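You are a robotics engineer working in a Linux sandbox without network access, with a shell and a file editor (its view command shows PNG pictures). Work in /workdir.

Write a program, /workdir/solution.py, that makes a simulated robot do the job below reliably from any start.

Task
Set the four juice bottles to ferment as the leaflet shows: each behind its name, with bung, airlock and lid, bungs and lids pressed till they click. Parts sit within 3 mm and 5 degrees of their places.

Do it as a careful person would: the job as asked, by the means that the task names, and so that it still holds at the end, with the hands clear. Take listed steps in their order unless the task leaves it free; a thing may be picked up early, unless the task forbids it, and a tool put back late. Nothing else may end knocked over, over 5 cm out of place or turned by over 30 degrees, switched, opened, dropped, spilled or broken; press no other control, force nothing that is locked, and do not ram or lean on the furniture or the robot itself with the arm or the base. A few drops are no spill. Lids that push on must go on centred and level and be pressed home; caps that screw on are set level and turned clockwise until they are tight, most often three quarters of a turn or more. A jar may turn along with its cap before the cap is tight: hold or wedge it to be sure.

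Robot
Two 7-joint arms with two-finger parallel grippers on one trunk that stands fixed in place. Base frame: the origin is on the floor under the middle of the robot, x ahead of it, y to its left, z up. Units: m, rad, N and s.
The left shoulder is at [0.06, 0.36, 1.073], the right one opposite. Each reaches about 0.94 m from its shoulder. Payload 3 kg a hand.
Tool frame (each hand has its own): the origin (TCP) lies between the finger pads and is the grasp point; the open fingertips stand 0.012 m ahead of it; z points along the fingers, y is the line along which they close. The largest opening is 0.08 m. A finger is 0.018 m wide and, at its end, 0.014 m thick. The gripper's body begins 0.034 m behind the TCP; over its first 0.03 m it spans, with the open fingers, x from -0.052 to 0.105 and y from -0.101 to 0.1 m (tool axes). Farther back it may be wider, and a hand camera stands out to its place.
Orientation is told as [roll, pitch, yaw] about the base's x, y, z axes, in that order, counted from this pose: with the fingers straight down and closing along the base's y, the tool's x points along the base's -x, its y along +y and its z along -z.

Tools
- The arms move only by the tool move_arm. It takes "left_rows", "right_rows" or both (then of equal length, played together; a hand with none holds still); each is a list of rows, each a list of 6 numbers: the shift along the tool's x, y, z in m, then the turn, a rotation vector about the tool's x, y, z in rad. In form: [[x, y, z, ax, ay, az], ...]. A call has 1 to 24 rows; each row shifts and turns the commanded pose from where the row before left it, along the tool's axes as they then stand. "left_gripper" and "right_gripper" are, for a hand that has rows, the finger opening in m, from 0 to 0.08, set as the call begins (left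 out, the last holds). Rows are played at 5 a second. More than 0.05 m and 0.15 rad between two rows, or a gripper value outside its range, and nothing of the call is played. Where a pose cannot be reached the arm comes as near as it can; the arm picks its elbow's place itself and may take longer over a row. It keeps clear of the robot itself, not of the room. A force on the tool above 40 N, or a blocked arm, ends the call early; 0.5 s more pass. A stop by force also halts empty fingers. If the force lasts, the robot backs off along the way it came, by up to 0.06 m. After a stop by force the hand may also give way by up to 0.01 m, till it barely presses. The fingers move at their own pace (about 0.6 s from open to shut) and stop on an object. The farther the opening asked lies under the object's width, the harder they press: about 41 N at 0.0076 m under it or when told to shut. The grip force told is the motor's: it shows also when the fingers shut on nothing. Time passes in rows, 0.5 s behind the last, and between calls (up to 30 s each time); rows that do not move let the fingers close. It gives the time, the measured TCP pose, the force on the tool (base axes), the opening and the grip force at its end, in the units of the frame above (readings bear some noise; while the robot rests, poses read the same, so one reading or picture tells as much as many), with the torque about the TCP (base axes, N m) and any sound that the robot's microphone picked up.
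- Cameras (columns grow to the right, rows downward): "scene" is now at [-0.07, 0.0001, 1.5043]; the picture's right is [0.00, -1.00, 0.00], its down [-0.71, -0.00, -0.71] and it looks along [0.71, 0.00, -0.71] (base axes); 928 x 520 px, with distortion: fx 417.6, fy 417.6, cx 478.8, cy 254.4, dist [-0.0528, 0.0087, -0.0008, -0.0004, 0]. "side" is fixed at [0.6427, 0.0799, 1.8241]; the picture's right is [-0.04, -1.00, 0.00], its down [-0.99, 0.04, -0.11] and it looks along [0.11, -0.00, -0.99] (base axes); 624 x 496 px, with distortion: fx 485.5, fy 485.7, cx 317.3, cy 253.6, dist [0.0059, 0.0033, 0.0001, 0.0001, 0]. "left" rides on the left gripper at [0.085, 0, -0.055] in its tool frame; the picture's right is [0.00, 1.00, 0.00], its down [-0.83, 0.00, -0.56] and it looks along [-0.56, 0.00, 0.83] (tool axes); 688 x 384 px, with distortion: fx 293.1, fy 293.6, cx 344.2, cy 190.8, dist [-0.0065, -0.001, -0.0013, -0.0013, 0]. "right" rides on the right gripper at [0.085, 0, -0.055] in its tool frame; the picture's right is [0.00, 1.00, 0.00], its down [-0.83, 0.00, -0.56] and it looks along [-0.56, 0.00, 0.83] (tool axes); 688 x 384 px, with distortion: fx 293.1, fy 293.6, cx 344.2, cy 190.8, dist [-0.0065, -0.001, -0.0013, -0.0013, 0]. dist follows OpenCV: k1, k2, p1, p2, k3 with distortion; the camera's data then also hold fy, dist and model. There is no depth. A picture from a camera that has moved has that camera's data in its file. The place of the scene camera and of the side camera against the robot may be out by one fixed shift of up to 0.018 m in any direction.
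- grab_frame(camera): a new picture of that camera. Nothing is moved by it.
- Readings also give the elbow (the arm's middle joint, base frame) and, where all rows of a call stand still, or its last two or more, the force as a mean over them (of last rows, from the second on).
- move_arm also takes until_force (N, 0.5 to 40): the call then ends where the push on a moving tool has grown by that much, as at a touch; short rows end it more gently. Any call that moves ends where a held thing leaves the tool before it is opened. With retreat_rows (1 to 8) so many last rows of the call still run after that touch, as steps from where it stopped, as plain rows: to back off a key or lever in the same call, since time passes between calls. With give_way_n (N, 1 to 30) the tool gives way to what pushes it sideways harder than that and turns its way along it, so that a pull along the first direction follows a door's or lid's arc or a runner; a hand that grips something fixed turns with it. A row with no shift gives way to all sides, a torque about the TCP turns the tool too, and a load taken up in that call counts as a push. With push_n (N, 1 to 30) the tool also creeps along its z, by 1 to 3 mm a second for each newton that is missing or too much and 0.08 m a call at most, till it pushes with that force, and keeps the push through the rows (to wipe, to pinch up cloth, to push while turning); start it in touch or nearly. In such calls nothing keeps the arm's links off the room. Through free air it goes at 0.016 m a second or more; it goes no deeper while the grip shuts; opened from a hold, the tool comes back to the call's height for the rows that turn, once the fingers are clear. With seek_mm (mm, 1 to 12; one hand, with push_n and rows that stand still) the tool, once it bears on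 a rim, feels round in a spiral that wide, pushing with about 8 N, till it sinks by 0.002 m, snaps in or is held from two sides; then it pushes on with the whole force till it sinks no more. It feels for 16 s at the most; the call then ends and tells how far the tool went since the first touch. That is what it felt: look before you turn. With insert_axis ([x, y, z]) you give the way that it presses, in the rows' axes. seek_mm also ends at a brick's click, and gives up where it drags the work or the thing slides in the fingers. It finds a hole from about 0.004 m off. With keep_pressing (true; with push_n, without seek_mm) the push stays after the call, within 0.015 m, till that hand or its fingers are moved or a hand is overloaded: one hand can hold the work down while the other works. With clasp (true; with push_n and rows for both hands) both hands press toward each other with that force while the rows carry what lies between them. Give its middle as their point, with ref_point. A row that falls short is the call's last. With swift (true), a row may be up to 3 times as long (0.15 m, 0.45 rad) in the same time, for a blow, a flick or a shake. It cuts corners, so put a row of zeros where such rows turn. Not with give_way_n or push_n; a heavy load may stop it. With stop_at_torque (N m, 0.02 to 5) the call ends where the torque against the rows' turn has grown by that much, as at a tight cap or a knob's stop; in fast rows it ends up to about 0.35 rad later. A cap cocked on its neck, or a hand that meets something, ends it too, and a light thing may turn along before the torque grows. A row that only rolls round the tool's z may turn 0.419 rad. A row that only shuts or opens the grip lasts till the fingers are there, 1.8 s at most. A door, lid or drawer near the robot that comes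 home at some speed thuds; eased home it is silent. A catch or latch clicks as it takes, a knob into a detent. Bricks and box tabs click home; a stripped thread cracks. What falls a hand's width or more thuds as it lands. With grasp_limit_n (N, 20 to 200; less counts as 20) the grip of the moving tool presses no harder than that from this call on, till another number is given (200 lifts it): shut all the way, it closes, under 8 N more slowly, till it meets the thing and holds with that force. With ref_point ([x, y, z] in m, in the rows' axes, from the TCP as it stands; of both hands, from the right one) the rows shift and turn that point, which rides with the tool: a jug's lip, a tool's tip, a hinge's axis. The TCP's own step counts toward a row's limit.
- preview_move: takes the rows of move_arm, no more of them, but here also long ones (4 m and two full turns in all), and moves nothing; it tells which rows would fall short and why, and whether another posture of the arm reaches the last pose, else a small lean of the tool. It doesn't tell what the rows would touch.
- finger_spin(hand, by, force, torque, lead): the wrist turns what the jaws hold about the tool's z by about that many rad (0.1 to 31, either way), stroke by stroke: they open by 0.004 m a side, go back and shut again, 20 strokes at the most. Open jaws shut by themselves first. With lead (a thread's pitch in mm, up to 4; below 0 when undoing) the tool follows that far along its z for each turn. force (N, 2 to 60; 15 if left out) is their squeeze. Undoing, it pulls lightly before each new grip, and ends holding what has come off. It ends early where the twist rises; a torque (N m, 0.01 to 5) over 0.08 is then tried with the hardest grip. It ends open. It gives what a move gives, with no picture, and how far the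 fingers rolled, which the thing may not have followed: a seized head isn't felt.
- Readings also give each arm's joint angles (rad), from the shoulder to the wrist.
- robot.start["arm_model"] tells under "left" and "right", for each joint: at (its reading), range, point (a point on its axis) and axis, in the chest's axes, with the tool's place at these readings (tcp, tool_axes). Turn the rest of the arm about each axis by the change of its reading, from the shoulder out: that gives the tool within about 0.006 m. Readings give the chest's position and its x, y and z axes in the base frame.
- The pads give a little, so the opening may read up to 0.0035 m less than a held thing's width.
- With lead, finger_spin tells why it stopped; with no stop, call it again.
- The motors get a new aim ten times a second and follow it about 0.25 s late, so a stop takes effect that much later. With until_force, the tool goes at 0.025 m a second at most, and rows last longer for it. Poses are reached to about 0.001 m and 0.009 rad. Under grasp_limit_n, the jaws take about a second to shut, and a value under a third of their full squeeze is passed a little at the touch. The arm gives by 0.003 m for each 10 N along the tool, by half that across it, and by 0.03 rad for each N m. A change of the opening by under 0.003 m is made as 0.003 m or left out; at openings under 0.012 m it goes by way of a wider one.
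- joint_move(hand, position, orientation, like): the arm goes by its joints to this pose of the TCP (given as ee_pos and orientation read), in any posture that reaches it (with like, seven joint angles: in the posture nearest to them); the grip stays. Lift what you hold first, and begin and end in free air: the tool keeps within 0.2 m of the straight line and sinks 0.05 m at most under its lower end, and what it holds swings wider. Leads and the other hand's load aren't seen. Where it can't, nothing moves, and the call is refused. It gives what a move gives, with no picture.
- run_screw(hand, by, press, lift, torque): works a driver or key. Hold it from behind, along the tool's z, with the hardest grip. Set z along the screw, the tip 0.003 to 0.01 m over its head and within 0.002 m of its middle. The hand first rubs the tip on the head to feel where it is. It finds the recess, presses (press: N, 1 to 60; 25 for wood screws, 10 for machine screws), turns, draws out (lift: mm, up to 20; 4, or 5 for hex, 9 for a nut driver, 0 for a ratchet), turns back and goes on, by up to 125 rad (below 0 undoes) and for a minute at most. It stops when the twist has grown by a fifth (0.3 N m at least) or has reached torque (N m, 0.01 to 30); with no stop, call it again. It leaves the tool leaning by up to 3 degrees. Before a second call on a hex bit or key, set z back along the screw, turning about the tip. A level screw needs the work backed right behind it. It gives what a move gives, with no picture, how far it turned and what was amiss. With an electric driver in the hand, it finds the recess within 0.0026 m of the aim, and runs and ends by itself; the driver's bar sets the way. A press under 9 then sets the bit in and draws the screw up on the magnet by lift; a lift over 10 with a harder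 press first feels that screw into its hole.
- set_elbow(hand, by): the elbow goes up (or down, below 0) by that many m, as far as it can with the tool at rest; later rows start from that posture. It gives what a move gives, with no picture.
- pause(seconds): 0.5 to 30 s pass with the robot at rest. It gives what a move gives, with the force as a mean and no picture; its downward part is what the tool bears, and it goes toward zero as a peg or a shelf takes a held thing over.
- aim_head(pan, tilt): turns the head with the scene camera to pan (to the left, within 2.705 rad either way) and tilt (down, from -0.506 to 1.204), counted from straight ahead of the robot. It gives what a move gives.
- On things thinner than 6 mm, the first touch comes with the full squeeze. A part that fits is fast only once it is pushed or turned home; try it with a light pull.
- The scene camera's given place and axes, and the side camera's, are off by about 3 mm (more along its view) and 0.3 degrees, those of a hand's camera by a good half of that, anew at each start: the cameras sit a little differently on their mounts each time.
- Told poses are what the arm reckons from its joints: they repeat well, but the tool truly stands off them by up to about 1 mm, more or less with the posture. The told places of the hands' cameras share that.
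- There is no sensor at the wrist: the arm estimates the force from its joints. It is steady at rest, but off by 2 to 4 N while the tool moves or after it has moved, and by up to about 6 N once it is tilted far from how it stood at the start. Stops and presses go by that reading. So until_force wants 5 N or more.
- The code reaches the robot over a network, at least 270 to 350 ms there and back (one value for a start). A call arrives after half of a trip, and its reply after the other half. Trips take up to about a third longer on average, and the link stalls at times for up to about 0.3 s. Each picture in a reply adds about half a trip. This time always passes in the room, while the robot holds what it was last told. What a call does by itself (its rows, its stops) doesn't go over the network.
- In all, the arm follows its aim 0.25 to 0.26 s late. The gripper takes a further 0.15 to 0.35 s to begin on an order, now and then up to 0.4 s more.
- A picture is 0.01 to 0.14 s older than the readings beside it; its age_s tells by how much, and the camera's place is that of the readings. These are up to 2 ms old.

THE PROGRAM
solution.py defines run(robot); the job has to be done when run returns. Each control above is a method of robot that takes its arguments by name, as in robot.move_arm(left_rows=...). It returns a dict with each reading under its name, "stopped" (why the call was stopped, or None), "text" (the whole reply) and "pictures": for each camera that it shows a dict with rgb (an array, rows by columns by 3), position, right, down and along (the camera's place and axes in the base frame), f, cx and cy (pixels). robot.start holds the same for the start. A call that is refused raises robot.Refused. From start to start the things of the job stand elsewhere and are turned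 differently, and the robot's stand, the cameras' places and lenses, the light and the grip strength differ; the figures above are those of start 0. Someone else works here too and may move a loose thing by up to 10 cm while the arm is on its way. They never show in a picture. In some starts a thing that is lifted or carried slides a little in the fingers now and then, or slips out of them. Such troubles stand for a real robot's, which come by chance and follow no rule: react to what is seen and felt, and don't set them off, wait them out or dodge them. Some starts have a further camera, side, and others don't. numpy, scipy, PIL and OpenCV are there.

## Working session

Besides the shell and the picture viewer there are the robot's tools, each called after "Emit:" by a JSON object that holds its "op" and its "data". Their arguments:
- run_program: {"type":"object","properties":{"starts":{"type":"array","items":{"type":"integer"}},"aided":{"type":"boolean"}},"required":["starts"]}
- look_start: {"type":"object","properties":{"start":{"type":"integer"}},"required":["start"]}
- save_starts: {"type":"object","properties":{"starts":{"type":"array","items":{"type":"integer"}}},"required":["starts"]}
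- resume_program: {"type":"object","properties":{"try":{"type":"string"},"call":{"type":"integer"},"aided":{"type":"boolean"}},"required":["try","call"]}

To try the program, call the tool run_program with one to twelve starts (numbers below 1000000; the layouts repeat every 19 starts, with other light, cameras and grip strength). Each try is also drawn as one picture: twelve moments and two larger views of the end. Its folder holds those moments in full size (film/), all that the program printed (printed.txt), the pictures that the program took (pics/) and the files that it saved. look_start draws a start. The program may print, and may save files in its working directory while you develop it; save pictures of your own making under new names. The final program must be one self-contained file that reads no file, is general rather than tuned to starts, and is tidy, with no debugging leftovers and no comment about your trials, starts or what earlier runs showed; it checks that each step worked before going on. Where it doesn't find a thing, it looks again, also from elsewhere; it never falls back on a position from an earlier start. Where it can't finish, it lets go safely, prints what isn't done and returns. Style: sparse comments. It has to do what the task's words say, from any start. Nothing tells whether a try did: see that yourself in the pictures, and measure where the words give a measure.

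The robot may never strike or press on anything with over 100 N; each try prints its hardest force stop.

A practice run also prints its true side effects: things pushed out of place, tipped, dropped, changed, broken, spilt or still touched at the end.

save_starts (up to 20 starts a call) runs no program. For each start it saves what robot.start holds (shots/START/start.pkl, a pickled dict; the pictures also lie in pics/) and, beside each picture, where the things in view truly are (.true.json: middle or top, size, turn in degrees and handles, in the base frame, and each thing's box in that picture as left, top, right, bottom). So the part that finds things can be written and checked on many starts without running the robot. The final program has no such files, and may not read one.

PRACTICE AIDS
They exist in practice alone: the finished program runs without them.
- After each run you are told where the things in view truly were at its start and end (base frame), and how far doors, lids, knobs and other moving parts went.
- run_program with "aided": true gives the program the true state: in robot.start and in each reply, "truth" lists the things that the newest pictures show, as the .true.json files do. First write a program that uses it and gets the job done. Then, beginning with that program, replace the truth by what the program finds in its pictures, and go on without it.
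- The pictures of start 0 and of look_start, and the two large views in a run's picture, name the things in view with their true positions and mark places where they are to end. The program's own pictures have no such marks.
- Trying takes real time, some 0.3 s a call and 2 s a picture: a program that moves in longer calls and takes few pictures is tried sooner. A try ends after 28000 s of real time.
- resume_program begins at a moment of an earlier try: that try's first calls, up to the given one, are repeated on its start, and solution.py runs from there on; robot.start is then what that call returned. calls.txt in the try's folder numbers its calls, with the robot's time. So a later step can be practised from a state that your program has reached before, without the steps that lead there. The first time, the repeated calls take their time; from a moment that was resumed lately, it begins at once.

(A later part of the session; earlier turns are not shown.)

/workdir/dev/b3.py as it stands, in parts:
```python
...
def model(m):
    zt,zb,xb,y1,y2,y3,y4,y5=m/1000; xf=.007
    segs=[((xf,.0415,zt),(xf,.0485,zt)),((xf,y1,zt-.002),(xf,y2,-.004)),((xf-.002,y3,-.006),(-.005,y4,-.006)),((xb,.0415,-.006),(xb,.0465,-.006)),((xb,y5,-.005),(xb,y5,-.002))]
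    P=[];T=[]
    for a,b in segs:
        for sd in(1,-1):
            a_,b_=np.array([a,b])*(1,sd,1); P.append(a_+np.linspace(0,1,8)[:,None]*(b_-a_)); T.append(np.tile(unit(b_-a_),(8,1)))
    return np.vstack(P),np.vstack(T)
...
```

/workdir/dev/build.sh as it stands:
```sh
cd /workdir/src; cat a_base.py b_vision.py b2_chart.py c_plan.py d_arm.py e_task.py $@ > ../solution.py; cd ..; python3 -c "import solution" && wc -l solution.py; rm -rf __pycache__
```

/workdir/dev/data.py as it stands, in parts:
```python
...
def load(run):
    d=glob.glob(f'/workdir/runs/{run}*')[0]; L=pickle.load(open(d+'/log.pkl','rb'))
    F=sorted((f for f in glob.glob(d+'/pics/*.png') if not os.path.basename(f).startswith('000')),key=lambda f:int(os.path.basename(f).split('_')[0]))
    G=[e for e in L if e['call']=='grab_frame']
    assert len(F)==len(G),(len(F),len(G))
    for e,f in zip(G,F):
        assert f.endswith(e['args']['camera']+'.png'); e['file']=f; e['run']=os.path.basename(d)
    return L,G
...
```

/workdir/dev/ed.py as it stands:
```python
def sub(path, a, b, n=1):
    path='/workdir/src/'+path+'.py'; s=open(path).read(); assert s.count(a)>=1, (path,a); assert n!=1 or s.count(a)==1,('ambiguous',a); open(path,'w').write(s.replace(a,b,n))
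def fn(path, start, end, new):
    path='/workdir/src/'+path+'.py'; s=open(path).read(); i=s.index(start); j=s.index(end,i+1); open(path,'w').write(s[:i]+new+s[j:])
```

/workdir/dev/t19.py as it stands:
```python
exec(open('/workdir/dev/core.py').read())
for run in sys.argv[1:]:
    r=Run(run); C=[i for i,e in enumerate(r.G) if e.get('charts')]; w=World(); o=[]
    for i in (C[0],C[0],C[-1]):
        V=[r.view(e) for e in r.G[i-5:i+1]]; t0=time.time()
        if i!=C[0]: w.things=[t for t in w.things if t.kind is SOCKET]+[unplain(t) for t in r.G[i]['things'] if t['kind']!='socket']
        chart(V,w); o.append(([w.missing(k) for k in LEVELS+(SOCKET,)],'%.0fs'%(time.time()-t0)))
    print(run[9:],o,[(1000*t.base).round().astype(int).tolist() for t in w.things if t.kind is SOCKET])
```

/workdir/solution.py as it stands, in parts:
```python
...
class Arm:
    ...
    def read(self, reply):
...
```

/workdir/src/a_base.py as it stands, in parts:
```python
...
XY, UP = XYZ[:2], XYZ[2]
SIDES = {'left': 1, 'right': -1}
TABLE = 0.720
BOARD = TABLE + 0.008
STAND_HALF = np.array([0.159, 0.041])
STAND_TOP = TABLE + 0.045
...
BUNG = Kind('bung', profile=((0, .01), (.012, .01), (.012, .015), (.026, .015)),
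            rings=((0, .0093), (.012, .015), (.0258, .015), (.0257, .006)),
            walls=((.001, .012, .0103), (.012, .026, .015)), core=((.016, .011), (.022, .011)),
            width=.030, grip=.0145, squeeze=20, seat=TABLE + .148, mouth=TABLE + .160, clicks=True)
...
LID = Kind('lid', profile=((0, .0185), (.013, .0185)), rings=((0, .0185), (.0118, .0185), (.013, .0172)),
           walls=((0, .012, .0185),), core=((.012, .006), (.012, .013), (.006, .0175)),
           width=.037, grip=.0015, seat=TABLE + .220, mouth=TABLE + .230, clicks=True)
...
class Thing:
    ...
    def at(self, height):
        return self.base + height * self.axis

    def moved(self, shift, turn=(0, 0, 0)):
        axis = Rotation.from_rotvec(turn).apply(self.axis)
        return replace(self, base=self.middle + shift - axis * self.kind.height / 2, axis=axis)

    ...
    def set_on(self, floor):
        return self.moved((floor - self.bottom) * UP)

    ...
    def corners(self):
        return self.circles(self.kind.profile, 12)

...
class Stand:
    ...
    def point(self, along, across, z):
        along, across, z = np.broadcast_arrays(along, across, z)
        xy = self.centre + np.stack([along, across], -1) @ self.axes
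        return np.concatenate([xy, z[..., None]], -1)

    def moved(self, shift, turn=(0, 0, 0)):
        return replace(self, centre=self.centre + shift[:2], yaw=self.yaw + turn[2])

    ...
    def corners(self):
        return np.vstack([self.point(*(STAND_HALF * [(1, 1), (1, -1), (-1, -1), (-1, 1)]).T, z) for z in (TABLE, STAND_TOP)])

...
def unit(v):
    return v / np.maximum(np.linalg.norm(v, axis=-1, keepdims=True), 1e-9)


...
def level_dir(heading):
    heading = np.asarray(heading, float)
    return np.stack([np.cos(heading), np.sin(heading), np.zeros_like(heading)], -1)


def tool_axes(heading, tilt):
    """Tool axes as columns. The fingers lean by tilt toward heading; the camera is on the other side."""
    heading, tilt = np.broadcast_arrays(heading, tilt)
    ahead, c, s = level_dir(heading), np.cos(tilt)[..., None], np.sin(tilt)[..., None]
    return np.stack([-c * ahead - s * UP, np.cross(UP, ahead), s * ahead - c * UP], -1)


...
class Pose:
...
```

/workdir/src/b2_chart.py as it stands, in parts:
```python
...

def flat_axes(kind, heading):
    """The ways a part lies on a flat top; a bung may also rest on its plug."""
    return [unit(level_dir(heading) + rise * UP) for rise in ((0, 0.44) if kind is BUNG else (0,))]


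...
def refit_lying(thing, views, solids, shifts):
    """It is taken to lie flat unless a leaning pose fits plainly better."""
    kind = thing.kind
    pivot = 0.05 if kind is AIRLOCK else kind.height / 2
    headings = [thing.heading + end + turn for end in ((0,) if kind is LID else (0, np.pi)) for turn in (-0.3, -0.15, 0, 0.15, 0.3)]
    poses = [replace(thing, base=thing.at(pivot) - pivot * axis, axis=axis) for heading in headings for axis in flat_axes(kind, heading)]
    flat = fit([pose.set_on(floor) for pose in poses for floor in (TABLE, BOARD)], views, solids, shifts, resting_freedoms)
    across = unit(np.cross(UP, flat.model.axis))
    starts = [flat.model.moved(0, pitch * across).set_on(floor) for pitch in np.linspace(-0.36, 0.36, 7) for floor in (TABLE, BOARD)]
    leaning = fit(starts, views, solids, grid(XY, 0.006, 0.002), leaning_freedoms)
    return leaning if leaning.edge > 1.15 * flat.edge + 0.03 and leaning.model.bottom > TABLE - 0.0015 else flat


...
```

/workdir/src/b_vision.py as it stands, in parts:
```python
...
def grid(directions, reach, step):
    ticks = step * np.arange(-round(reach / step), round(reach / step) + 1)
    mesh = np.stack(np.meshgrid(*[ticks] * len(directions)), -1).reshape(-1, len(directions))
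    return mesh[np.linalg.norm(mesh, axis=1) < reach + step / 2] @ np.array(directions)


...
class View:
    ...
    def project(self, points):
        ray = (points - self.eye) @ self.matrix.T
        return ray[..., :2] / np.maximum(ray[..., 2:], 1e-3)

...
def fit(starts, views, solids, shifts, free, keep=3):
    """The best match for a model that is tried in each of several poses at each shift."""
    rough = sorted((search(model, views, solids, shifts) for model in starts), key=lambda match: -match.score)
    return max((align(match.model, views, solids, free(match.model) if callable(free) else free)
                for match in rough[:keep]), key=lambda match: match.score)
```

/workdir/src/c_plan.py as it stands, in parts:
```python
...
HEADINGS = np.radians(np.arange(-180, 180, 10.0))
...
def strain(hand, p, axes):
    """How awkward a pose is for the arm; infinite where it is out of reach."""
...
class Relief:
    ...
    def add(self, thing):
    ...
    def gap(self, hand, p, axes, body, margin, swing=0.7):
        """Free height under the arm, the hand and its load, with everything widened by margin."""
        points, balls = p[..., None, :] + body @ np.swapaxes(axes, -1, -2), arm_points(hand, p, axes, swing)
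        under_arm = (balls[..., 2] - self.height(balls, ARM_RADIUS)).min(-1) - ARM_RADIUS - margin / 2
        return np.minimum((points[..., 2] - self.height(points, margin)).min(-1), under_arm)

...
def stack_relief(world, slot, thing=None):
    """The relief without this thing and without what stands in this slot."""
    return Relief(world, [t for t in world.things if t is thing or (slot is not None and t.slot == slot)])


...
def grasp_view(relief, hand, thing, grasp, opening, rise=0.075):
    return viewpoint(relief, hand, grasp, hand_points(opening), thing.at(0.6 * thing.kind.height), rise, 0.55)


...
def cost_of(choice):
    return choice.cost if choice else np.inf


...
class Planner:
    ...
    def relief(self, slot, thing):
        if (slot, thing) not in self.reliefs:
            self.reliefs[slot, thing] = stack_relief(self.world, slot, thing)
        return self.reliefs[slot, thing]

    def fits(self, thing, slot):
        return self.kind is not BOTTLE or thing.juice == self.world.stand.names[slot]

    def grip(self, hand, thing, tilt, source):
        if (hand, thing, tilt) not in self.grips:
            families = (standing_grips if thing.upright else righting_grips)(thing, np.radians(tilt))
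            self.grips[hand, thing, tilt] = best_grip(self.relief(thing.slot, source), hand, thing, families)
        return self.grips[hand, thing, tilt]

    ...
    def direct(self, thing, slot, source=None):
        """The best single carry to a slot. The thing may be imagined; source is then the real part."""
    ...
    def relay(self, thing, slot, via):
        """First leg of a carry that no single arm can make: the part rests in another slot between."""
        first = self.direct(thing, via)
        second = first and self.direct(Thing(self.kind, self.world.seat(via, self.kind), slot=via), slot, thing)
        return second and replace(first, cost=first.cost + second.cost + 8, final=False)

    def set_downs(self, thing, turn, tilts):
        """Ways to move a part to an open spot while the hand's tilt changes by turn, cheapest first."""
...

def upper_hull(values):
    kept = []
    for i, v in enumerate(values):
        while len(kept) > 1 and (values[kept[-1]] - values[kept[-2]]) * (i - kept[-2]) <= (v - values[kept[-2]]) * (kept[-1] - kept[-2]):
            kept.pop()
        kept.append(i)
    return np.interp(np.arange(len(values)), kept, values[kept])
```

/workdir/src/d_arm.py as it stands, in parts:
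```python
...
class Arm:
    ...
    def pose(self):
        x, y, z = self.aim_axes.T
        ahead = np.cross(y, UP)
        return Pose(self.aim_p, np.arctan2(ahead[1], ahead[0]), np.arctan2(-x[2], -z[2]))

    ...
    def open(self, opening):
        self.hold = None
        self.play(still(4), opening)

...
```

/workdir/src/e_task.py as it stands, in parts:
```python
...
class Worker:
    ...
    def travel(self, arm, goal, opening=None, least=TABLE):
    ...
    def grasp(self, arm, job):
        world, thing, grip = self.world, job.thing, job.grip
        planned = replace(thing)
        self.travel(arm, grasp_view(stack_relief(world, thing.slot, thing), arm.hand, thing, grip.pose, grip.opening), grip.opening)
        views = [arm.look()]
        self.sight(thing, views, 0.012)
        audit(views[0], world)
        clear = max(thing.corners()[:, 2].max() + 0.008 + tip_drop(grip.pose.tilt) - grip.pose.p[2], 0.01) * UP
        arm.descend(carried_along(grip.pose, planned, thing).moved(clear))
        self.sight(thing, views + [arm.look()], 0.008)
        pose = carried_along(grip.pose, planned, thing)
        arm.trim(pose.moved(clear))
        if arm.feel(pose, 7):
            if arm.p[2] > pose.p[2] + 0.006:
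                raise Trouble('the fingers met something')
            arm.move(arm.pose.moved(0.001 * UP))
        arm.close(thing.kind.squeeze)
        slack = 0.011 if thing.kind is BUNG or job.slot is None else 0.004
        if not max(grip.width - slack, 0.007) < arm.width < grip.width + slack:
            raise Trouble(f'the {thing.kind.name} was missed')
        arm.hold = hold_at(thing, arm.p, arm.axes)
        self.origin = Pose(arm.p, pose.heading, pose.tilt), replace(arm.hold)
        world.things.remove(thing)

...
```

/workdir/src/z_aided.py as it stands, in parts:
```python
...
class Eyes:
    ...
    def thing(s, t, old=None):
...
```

```bash
cd /workdir; grep -vE "hold |heard snap|press|see airlock|lower" runs/014_start143/notes.txt | cut -c1-220 | head -50; python3 - <<'E'
import pickle
L=pickle.load(open('/workdir/runs/014_start143/log.pkl','rb')); seen=set()
for e in L:
    for t in e['reply'].get('truth') or []:
        if t['name'].endswith('lid') and t['centre'][2]<.8:
            k=(round(t['centre'][0],2),round(t['centre'][1],2),t['tilt'])
            if k not in seen: seen.add(k); print(e['n'],k,t['centre'][2])
E
```

```text
[13 506s] CHART 6 6s stand (array([698.6,  -2.7]), np.float64(172.4)) missing [0, 0, 0, 0] stacked 12 []
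[16 521s]   see lid None 1 e0.56 f0.99 s1.0 moved [-0.7 -0.   0. ] dz 1.5 tilt 0 err [-0.1 -0.1 -0.5] tilt 0
[19 526s]   see lid None 1 e0.54 f0.99 s1.0 moved [0.8 0.1 0. ] dz -0.2 tilt 0 err [ 0.6 -0.  -0.5] tilt 0
[19 526s]   see lid None 2 e0.51 f0.99 s2.0 moved [-0.4 -0.1  0. ] dz 0.6 tilt 0 err [ 0.3 -0.2 -0.5] tilt 0
[23 535s] MESS 1.116371014555664 (np.float64(0.624), np.float64(-0.512), np.float64(0.8435729027194458)) 1.5707963267948966
[26 547s] !! set_elbow None short []
[28 550s] heard thud
[31 558s]   see lid None 1 e0.57 f0.99 s1.0 moved [-0.1 -0.1  0. ] dz 2.0 tilt 0 err [-0.3 -0.4 -0.5] tilt 0
[34 563s]   see lid None 1 e0.54 f0.99 s1.0 moved [0.3 0.1 0. ] dz 0.1 tilt 0 err [-0.1 -0.2 -0.5] tilt 0
[34 563s]   see lid None 2 e0.55 f0.99 s2.0 moved [-0.1 -0.1  0. ] dz 0.5 tilt 0 err [-0.2 -0.3 -0.5] tilt 0
[38 572s] MESS 2.8841183671999113 (np.float64(0.696), np.float64(-0.11599999999999999), np.float64(0.7934326673973661)) 2.0943951023931953
[39 575s] !! move_arm stopped in row 8 (right hand): the held thing left the tool; the commanded pose is now the measured one  [([0.6454, -0.2412, 0.7979], [0.314, 0.59, -0.105, 1.998, -0.009, 0.59, -0.981])]
[52 598s] CHART 6 5s stand (array([698.8,  -2.9]), np.float64(172.4)) missing [0, 0, 0, 0] stacked 12 []
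[52 598s] JOB lid right 0 True cost 1.8 [ 809.4 -280.9  743.9] tilt 20 20 head -50 20 open 0.051
[55 612s]   see lid None 1 e0.63 f0.90 s1.0 moved [-0.3  0.7  0. ] dz 0.4 tilt 0 err ?
[58 618s]   see lid None 1 e0.57 f0.79 s0.9 moved [ 0.3 -0.7  0. ] dz 0.2 tilt 0 err ?
[58 618s]   see lid None 2 e0.59 f0.87 s1.9 moved [-0.2  0.3  0. ] dz 0.3 tilt 0 err ?
[76 649s]   see lid 0 1 e0.68 f0.99 s1.0 moved [-1.  -0.8 -0.5] dz 0.2 tilt 0 err ?
[76 649s] JOB lid right 1 True cost 0.4 [ 746.5 -280.2  741.5] tilt 0 -0 head 40 30 open 0.051
[78 654s]   see lid None 1 e0.60 f0.98 s1.0 moved [0.3 0.1 0. ] dz -0.1 tilt 0 err [ 0.9 -0.1 -0.5] tilt 0
[81 659s]   see lid None 1 e0.66 f0.97 s1.0 moved [-0.4  0.2  0. ] dz -0.1 tilt 0 err [ 0.5  0.2 -0.5] tilt 0
[81 659s]   see lid None 2 e0.61 f0.98 s2.0 moved [0.2 0.  0. ] dz -0.2 tilt 0 err [ 0.7  0.2 -0.5] tilt 0
[99 690s]   see lid 1 1 e0.65 f0.99 s1.0 moved [-0.7 -0.6 -1.2] dz 0.8 tilt 0 err [ 0.4 -0.7 -0.5] tilt 0
[99 690s] JOB lid right 2 True cost 0.3 [ 648.9 -237.4  742.9] tilt -10 -10 head 10 90 open 0.051
[101 695s]   see lid None 1 e0.60 f0.99 s1.0 moved [0.1 0.4 0. ] dz 0.1 tilt 0 err [-0.1 -1.  -0.5] tilt 0
[104 700s]   see lid None 1 e0.61 f0.98 s1.0 moved [-0.1  0.2  0. ] dz -0.2 tilt 0 err [-0.2 -0.8 -0.5] tilt 0
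[104 700s]   see lid None 2 e0.60 f0.99 s2.0 moved [ 0.2 -0.   0. ] dz -0.4 tilt 0 err [-0.  -0.8 -0.5] tilt 0
[122 731s]   see lid 2 1 e0.64 f0.99 s1.0 moved [-1.6 -1.2 -0.3] dz 0.6 tilt 0 err [ 0.5 -0.9 -0.5] tilt 0
[122 731s] JOB lid right 3 True cost 0.4 [ 576.8 -515.9  734.9] tilt -10 -10 head -20 40 open 0.051
[124 737s]   see lid None 1 e0.55 f0.99 s1.0 moved [-0.5  0.3  0. ] dz 1.4 tilt 0 err [-0.6 -0.6 -0.5] tilt 180
[124 737s] TROUBLE the lid has moved
[138 763s] CHART 6 4s stand (array([698.7,  -2.9]), np.float64(172.5)) missing [0, 0, 0, 0] stacked 15 [('lid', array([ 576.9, -516.4,  726.5]), array([  0.,   0., -10.]))]
[138 763s] JOB lid right None True cost 9.3 [ 580.1 -520.2  739.4] tilt -55 35 head -50 120 open 0.051
[141 776s]   see lid None 1 e0.77 f0.99 s1.0 moved [-0.7  1.1  0. ] dz 0.0 tilt 180 err [-0.8 -0.3 -0.5] tilt 180
[144 781s]   see lid None 1 e0.87 f0.99 s1.0 moved [ 0.2 -0.2  0. ] dz 0.0 tilt 180 err [-0.5 -0.5 -0.5] tilt 180
[144 781s]   see lid None 2 e0.81 f0.99 s2.0 moved [-0.  0.  0.] dz 0.3 tilt 180 err [-0.6 -0.5 -0.5] tilt 180
[153 806s]   see lid None 1 e0.44 f0.98 s1.0 moved [ 2.3 -0.5  0.4] dz 0.0 tilt 90 err [ 0.  -1.4  0.4] tilt 90
[153 806s] JOB lid right 3 True cost 1.8 [ 658.1 -467.3  741.7] tilt -55 35 head 114 -20 open 0.051
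[155 811s]   see lid None 1 e0.63 f0.98 s1.0 moved [-0.5  1.3  0.1] dz 0.0 tilt 90 err [-0.5 -0.1  0.5] tilt 90
[158 816s]   see lid None 1 e0.52 f0.99 s1.0 moved [-0.2 -0.4  0. ] dz 0.0 tilt 90 err [-0.7 -0.5  0.5] tilt 90
[158 816s]   see lid None 2 e0.55 f0.99 s2.0 moved [ 0.1  0.1 -0. ] dz 0.0 tilt 90 err [-0.6 -0.4  0.5] tilt 90
[178 854s]   see lid 3 1 e0.64 f0.99 s1.0 moved [-0.6  0.3 -0.2] dz 0.7 tilt 0 err [-0.6  0.1 -0.5] tilt 0
[192 878s] CHART 6 4s stand (array([698.8,  -2.6]), np.float64(172.4)) missing [0, 0, 0, 0] stacked 16 []
[193 885s] end, real 573 s
1 (0.63, -0.29, 0) 0.735
1 (0.68, -0.28, 0) 0.735
1 (0.75, -0.28, 0) 0.735
28 (0.58, -0.52, 180) 0.727
38 (0.62, -0.29, 0) 0.785
39 (0.65, -0.24, 0) 0.735
148 (0.63, -0.5, 135) 0.754
149 (0.66, -0.47, 90) 0.763
150 (0.66, -0.48, 90) 0.738
```

```bash
cd /workdir; sh dev/build.sh; awk 'length>120{print FILENAME": "FNR": "length": "$0}' src/[a-e]*.py; python3 - <<'E'
import ast,re,collections
s=open('/workdir/solution.py').read(); t=ast.parse(s)
names=set()
for n in ast.walk(t):
    if isinstance(n,(ast.FunctionDef,ast.ClassDef)): names.add(n.name); names|={a.arg for a in getattr(getattr(n,'args',None),'args',[])}
    if isinstance(n,ast.Name) and isinstance(n.ctx,ast.Store): names.add(n.id)
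    if isinstance(n,ast.Attribute) and isinstance(n.ctx,ast.Store): names.add(n.attr)
    if isinstance(n,ast.alias): names.add(n.asname or n.name)
c=collections.Counter(re.findall(r'\w+',s)); print([n for n in names if c[n]<2])
for f in ast.walk(t):
    if isinstance(f,ast.FunctionDef):
        st={n.id for n in ast.walk(f) if isinstance(n,ast.Name) and isinstance(n.ctx,ast.Store)}|{a.arg for a in f.args.args}; ld={n.id for n in ast.walk(f) if isinstance(n,ast.Name) and isinstance(n.ctx,ast.Load)}
        if st-ld-{'_','self'}: print(f.name,st-ld)
E
for f in runs/01[012]_*/notes.txt; do awk '/JOB/{k=$4} /slipped out/{print k}' $f; done | sort | uniq -c; for f in runs/01[012]_*/notes.txt; do grep -ho "TROUBLE.*" $f | cut -c1-50; done | sort | uniq -c
```

```text
1828 solution.py
src/a_base.py: 219: 125:         return np.vstack([self.point(*(STAND_HALF * [(1, 1), (1, -1), (-1, -1), (-1, 1)]).T, z) for z in (TABLE, STAND_TOP)])
src/b2_chart.py: 80: 127:     axes = [axis for heading in np.radians(np.arange(0, 180 if kind is LID else 360, 15)) for axis in flat_axes(kind, heading)]
src/b2_chart.py: 107: 132:     headings = [thing.heading + end + turn for end in ((0,) if kind is LID else (0, np.pi)) for turn in (-0.3, -0.15, 0, 0.15, 0.3)]
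src/b2_chart.py: 108: 137:     poses = [replace(thing, base=thing.at(pivot) - pivot * axis, axis=axis) for heading in headings for axis in flat_axes(kind, heading)]
src/b2_chart.py: 109: 123:     flat = fit([pose.set_on(floor) for pose in poses for floor in (TABLE, BOARD)], views, solids, shifts, resting_freedoms)
src/b2_chart.py: 111: 133:     starts = [flat.model.moved(0, pitch * across).set_on(floor) for pitch in np.linspace(-0.36, 0.36, 7) for floor in (TABLE, BOARD)]
src/b2_chart.py: 266: 135:                 match = fit([seated.moved(rise * UP) for rise in rises], views, world.solids, grid(XY, 0.004, 0.002), resting_freedoms)
src/b2_chart.py: 327: 124:     heights = np.where(cloth, np.minimum(0.03 + 0.001 * cv2.distanceTransform(cloth, cv2.DIST_L2, 3), 0.05), 0.008 * boards)
src/b_vision.py: 123: 125:             cv2.fillConvexPoly(mask, cv2.convexHull(np.clip(self.project(solid.corners()), -3000, 3000).astype(np.int32)), 1)
src/b_vision.py: 147: 125:                 reach = np.maximum(along[near] + np.linspace(-1, 1, 17 + int(200 * solid.span))[:, None] * solid.span, 0.002)
src/c_plan.py: 238: 125:         cost = family.cost + strain(hand, pose.p, pose.axes) + sum(3 * (np.cos(pose.heading - h) > 0.9) for h in thing.tried)
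src/c_plan.py: 364: 126:                 onward = min((cost_of(self.direct(rest, s, thing)) for s in self.free if self.fits(thing, s)), default=np.inf)
src/c_plan.py: 368: 124:             roomy = (job for job in self.set_downs(thing, 0, shifts) if np.linalg.norm(job.goal.p - job.grip.pose.p) > 0.04)
src/c_plan.py: 388: 122:                 relays = (self.relay(t, slot, via) for t in fitting if t.slot is None for via in self.free if via != slot)
src/c_plan.py: 401: 123:     heading, tilt, index = (a.ravel() for a in np.meshgrid(HEADINGS, np.radians([10, 0, -10, -20, -30]), range(len(eyes))))
src/c_plan.py: 406: 124:     choices = [(total, hand, i) for hand in SIDES for i, total in enumerate(cost + strain(hand, p, axes)) if total < np.inf]
src/c_plan.py: 416: 124:     steps = max(np.linalg.norm(goal.p - start.p) / 0.012, abs(turn[1] - turn[0]) / 0.07, abs(goal.tilt - start.tilt) / 0.07)
src/c_plan.py: 438: 137:         while len(kept) > 1 and (values[kept[-1]] - values[kept[-2]]) * (i - kept[-2]) <= (v - values[kept[-2]]) * (kept[-1] - kept[-2]):
src/e_task.py: 52: 127:             targets = [np.array([x, y * side, TABLE]) for x, y in ((0.92, 0.2), (0.75, 0.5), (0.55, 0.15)) for side in (1, -1)]
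src/e_task.py: 65: 133:             eyes = [stand.point(shift + along, side * away, 1.08) for away in (0.19, 0.16, 0.13, 0.11) for along in (0, 0.06, -0.06)]
src/e_task.py: 110: 132:         self.travel(arm, grasp_view(stack_relief(world, thing.slot, thing), arm.hand, thing, grip.pose, grip.opening), grip.opening)
src/e_task.py: 245: 124:                 goal = Pose(pose.p + pose.axes @ first.base - tool_axes(pose.heading, tilt) @ hold.base, pose.heading, tilt)
src/e_task.py: 313: 125:     return Pose(after.middle + Rotation.from_rotvec(turn * UP).apply(pose.p - before.middle), pose.heading + turn, pose.tilt)
[]
outline {'eye'}
moved {'turn'}
outline {'eye'}
      3 airlock
      1 bottle
      1 bung
      1 TROUBLE a pose was out of reach
      1 TROUBLE stopped in row 17 (right hand): the arm wa
      2 TROUBLE stopped in row 5 (right hand): the force o
      1 TROUBLE stopped in row 7 (right hand): the arm was
      1 TROUBLE the airlock did not go in
      1 TROUBLE the airlock has slid in the fingers
      1 TROUBLE the airlock is not where it was
      1 TROUBLE the bottle is not where it was
     15 TROUBLE the bung did not go in
      2 TROUBLE the bung is not where it was
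      4 TROUBLE the fingers met something
      2 TROUBLE the lid did not go in
      9 TROUBLE the lid is not where it was
      5 TROUBLE the part slipped out
```

```bash
cd /workdir; for f in runs/01[012]_*/notes.txt; do awk -v f=$f '/JOB/{k=$4; j=$0} /slipped out/&&k=="bottle"{print f; print j; c=4} /!!/{b=$0} c>0{if(c==4)print b; print; c--}' $f | cut -c1-260; done
```

```text
runs/010_start103/notes.txt
[35 101s] JOB bottle left 2 True cost 0.6 [719.1 259.1 868. ] tilt 0 -0 head -10 -20 open 0.052
[43 116s] !! move_arm stopped in row 5 (left hand): the held thing left the tool; the commanded pose is now the measured one  [([0.7194, 0.2592, 0.9192], [-0.286, 0.586, 0.506, 1.724, -0.344, 0.92, 0.185])]
[43 116s] TROUBLE the part slipped out
[57 142s] CHART 6 4s stand (array([738.1,  70.9]), np.float64(-0.4)) missing [0, 0, 0, 0] stacked 1 [('airlock', array([ 681.4, -385.6,  732.3]), array([ 4. , -9.2, -0.2]))]
[57 142s] JOB bottle left 2 True cost 0.5 [718.7 258.6 868. ] tilt 0 -0 head -10 -20 open 0.052
[60 155s]   see bottle None 1 e0.54 f0.80 s1.0 moved [ 0.2 -0.5  0. ] dz -0.3 tilt 0 err [ 0.9  0.1 -0. ] tilt 0
```

```bash
cd /workdir; cp -r src old/src_v4; cat > /tmp/p5.py <<'E'
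exec(open('/workdir/dev/ed.py').read())
sub('a_base',"        return np.vstack([self.point(*(STAND_HALF * [(1, 1), (1, -1), (-1, -1), (-1, 1)]).T, z) for z in (TABLE, STAND_TOP)])",
"""        along, across = (STAND_HALF * [(1, 1), (1, -1), (-1, -1), (-1, 1)]).T
        return np.vstack([self.point(along, across, z) for z in (TABLE, STAND_TOP)])""")
sub('b2_chart',"    axes = [axis for heading in np.radians(np.arange(0, 180 if kind is LID else 360, 15)) for axis in flat_axes(kind, heading)]",
"    axes = flat_axes(kind, np.radians(np.arange(0, 180 if kind is LID else 360, 15)))")
sub('b2_chart',"def flat_axes(kind, heading):","def flat_axes(kind, headings):")
sub('b2_chart',"    return [unit(level_dir(heading) + rise * UP) for rise in ((0, 0.44) if kind is BUNG else (0,))]",
"""    rises = (0, 0.44) if kind is BUNG else (0,)
    return [unit(level_dir(heading) + rise * UP) for heading in headings for rise in rises]""")
fn('b2_chart',"    headings = [thing.heading + end + turn","    leaning = fit(","""    ends, floors = (0,) if kind is LID else (0, np.pi), (TABLE, BOARD)
    headings = [thing.heading + end + turn for end in ends for turn in (-0.3, -0.15, 0, 0.15, 0.3)]
    poses = [replace(thing, base=thing.at(pivot) - pivot * axis, axis=axis) for axis in flat_axes(kind, headings)]
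    flat = fit([pose.set_on(floor) for pose in poses for floor in floors], views, solids, shifts, resting_freedoms)
    pitches = np.linspace(-0.36, 0.36, 7)[:, None] * unit(np.cross(UP, flat.model.axis))
    starts = [flat.model.moved(0, pitch).set_on(floor) for pitch in pitches for floor in floors]
""")
sub('b2_chart',"                match = fit([seated.moved(rise * UP) for rise in rises], views, world.solids, grid(XY, 0.004, 0.002), resting_freedoms)",
"""                starts = [seated.moved(rise * UP) for rise in rises]
                match = fit(starts, views, world.solids, grid(XY, 0.004, 0.002), resting_freedoms)""")
sub('b2_chart',"    heights = np.where(cloth, np.minimum(0.03 + 0.001 * cv2.distanceTransform(cloth, cv2.DIST_L2, 3), 0.05), 0.008 * boards)",
"""    heaps = np.minimum(0.03 + 0.001 * cv2.distanceTransform(cloth, cv2.DIST_L2, 3), 0.05)
    heights = np.where(cloth, heaps, (BOARD - TABLE) * boards)""")
sub('b_vision',"            cv2.fillConvexPoly(mask, cv2.convexHull(np.clip(self.project(solid.corners()), -3000, 3000).astype(np.int32)), 1)",
"""            pixels = np.clip(self.project(solid.corners()), -3000, 3000)
            cv2.fillConvexPoly(mask, cv2.convexHull(pixels.astype(np.int32)), 1)""")
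sub('b_vision',"                reach = np.maximum(along[near] + np.linspace(-1, 1, 17 + int(200 * solid.span))[:, None] * solid.span, 0.002)",
"""                through = np.linspace(-1, 1, 17 + int(200 * solid.span))[:, None] * solid.span
                reach = np.maximum(along[near] + through, 0.002)""")
sub('c_plan',"        cost = family.cost + strain(hand, pose.p, pose.axes) + sum(3 * (np.cos(pose.heading - h) > 0.9) for h in thing.tried)",
"""        repeats = sum(np.cos(pose.heading - heading) > 0.9 for heading in thing.tried)
        cost = family.cost + strain(hand, pose.p, pose.axes) + 3 * repeats""")
sub('c_plan',"                onward = min((cost_of(self.direct(rest, s, thing)) for s in self.free if self.fits(thing, s)), default=np.inf)",
"""                slots = [slot for slot in self.free if self.fits(thing, slot)]
                onward = min((cost_of(self.direct(rest, slot, thing)) for slot in slots), default=np.inf)""")
sub('c_plan',"""            roomy = (job for job in self.set_downs(thing, 0, shifts) if np.linalg.norm(job.goal.p - job.grip.pose.p) > 0.04)
            best = next(roomy, best)""","""            moves = self.set_downs(thing, 0, shifts)
            best = next((job for job in moves if np.linalg.norm(job.goal.p - job.grip.pose.p) > 0.04), best)""")
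sub('c_plan',"                relays = (self.relay(t, slot, via) for t in fitting if t.slot is None for via in self.free if via != slot)",
"""                relays = (self.relay(t, slot, via) for t in fitting if t.slot is None
                          for via in self.free if via != slot)""")
sub('c_plan',"    heading, tilt, index = (a.ravel() for a in np.meshgrid(HEADINGS, np.radians([10, 0, -10, -20, -30]), range(len(eyes))))",
"""    tilts = np.radians([10, 0, -10, -20, -30])
    heading, tilt, index = (a.ravel() for a in np.meshgrid(HEADINGS, tilts, range(len(eyes))))""")
sub('c_plan',"""    choices = [(total, hand, i) for hand in SIDES for i, total in enumerate(cost + strain(hand, p, axes)) if total < np.inf]
    for _, hand, i in sorted(choices):
        if relief.gap(""","""    choices = [(total, hand, i) for hand in SIDES for i, total in enumerate(cost + strain(hand, p, axes))]
    for total, hand, i in sorted(choices):
        if total < np.inf and relief.gap(""")
sub('c_plan',"    steps = max(np.linalg.norm(goal.p - start.p) / 0.012, abs(turn[1] - turn[0]) / 0.07, abs(goal.tilt - start.tilt) / 0.07)",
"""    angle = max(abs(turn[1] - turn[0]), abs(goal.tilt - start.tilt))
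    steps = max(np.linalg.norm(goal.p - start.p) / 0.012, angle / 0.07)""")
fn('c_plan',"def upper_hull(values):","    return np.interp(","""def upper_hull(values):
    def slope(a, b):
        return (values[b] - values[a]) / (b - a)
    kept = []
    for i in range(len(values)):
        while len(kept) > 1 and slope(kept[-2], kept[-1]) <= slope(kept[-2], i):
            kept.pop()
        kept.append(i)
""")
sub('e_task',"            targets = [np.array([x, y * side, TABLE]) for x, y in ((0.92, 0.2), (0.75, 0.5), (0.55, 0.15)) for side in (1, -1)]",
"""            targets = [np.array([x, y * side, TABLE])
                       for x, y in ((0.92, 0.2), (0.75, 0.5), (0.55, 0.15)) for side in (1, -1)]""")
sub('e_task',"            eyes = [stand.point(shift + along, side * away, 1.08) for away in (0.19, 0.16, 0.13, 0.11) for along in (0, 0.06, -0.06)]",
"""            eyes = [stand.point(shift + along, side * away, 1.08)
                    for away in (0.19, 0.16, 0.13, 0.11) for along in (0, 0.06, -0.06)]""")
sub('e_task',"""        planned = replace(thing)
        self.travel(arm, grasp_view(stack_relief(world, thing.slot, thing), arm.hand, thing, grip.pose, grip.opening), grip.opening)""",
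"""        planned, relief = replace(thing), stack_relief(world, thing.slot, thing)
        self.travel(arm, grasp_view(relief, arm.hand, thing, grip.pose, grip.opening), grip.opening)""")
sub('e_task',"""                goal = Pose(pose.p + pose.axes @ first.base - tool_axes(pose.heading, tilt) @ hold.base, pose.heading, tilt)
                clear = 0.045 * UP""","""                p = pose.p + pose.axes @ first.base - tool_axes(pose.heading, tilt) @ hold.base
                goal, clear = Pose(p, pose.heading, tilt), 0.045 * UP""")
sub('e_task',"    return Pose(after.middle + Rotation.from_rotvec(turn * UP).apply(pose.p - before.middle), pose.heading + turn, pose.tilt)",
"""    offset = Rotation.from_rotvec(turn * UP).apply(pose.p - before.middle)
    return Pose(after.middle + offset, pose.heading + turn, pose.tilt)""")
E
python3 /tmp/p5.py; sh dev/build.sh z_log.py; awk 'length>120' src/[a-e]*.py; (python3 dev/t_plan.py 0 5 12 > /tmp/a 2>&1 & python3 dev/t19.py 012_start146 012_start145 > /tmp/b 2>&1; wait); tail -5 /tmp/a | cut -c1-200; cat /tmp/b; python3 -c "
for s in (200,201,202,203,204,205,206,207,208,209,211,214): print(s,s%19,end='; ')"
```

```text
2019 solution.py
0;  12s;  bottle ;  bung ;  airlock r1LY c0.9 t-50>40 h-83>-10 | r3* c9.0 t0>-0 h10>30;  lid l0 c5.5 t30>30 h-10>-60
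5;  10s;  bottle ;  bung ;  airlock ;  lid 
12;  12s;  bottle ;  bung ;  airlock r2LY c10.2 t-35>55 h91>110 | r3* c10.6 t0>-0 h0>30;  lid 
146 [([0, 0, 0, 0, 0], '20s'), ([0, 0, 0, 0, 0], '3s'), ([0, 0, 0, 0, 0], '5s')] [[806, -397, 728], [680, -397, 728], [743, -397, 728], [617, -397, 728]]
145 [([0, 0, 0, 0, 0], '7s'), ([0, 0, 0, 0, 0], '4s'), ([0, 0, 0, 0, 0], '3s')] [[795, -296, 728], [857, -297, 728], [732, -296, 728], [669, -296, 728]]
200 10; 201 11; 202 12; 203 13; 204 14; 205 15; 206 16; 207 17; 208 18; 209 0; 211 2; 214 5; 
```

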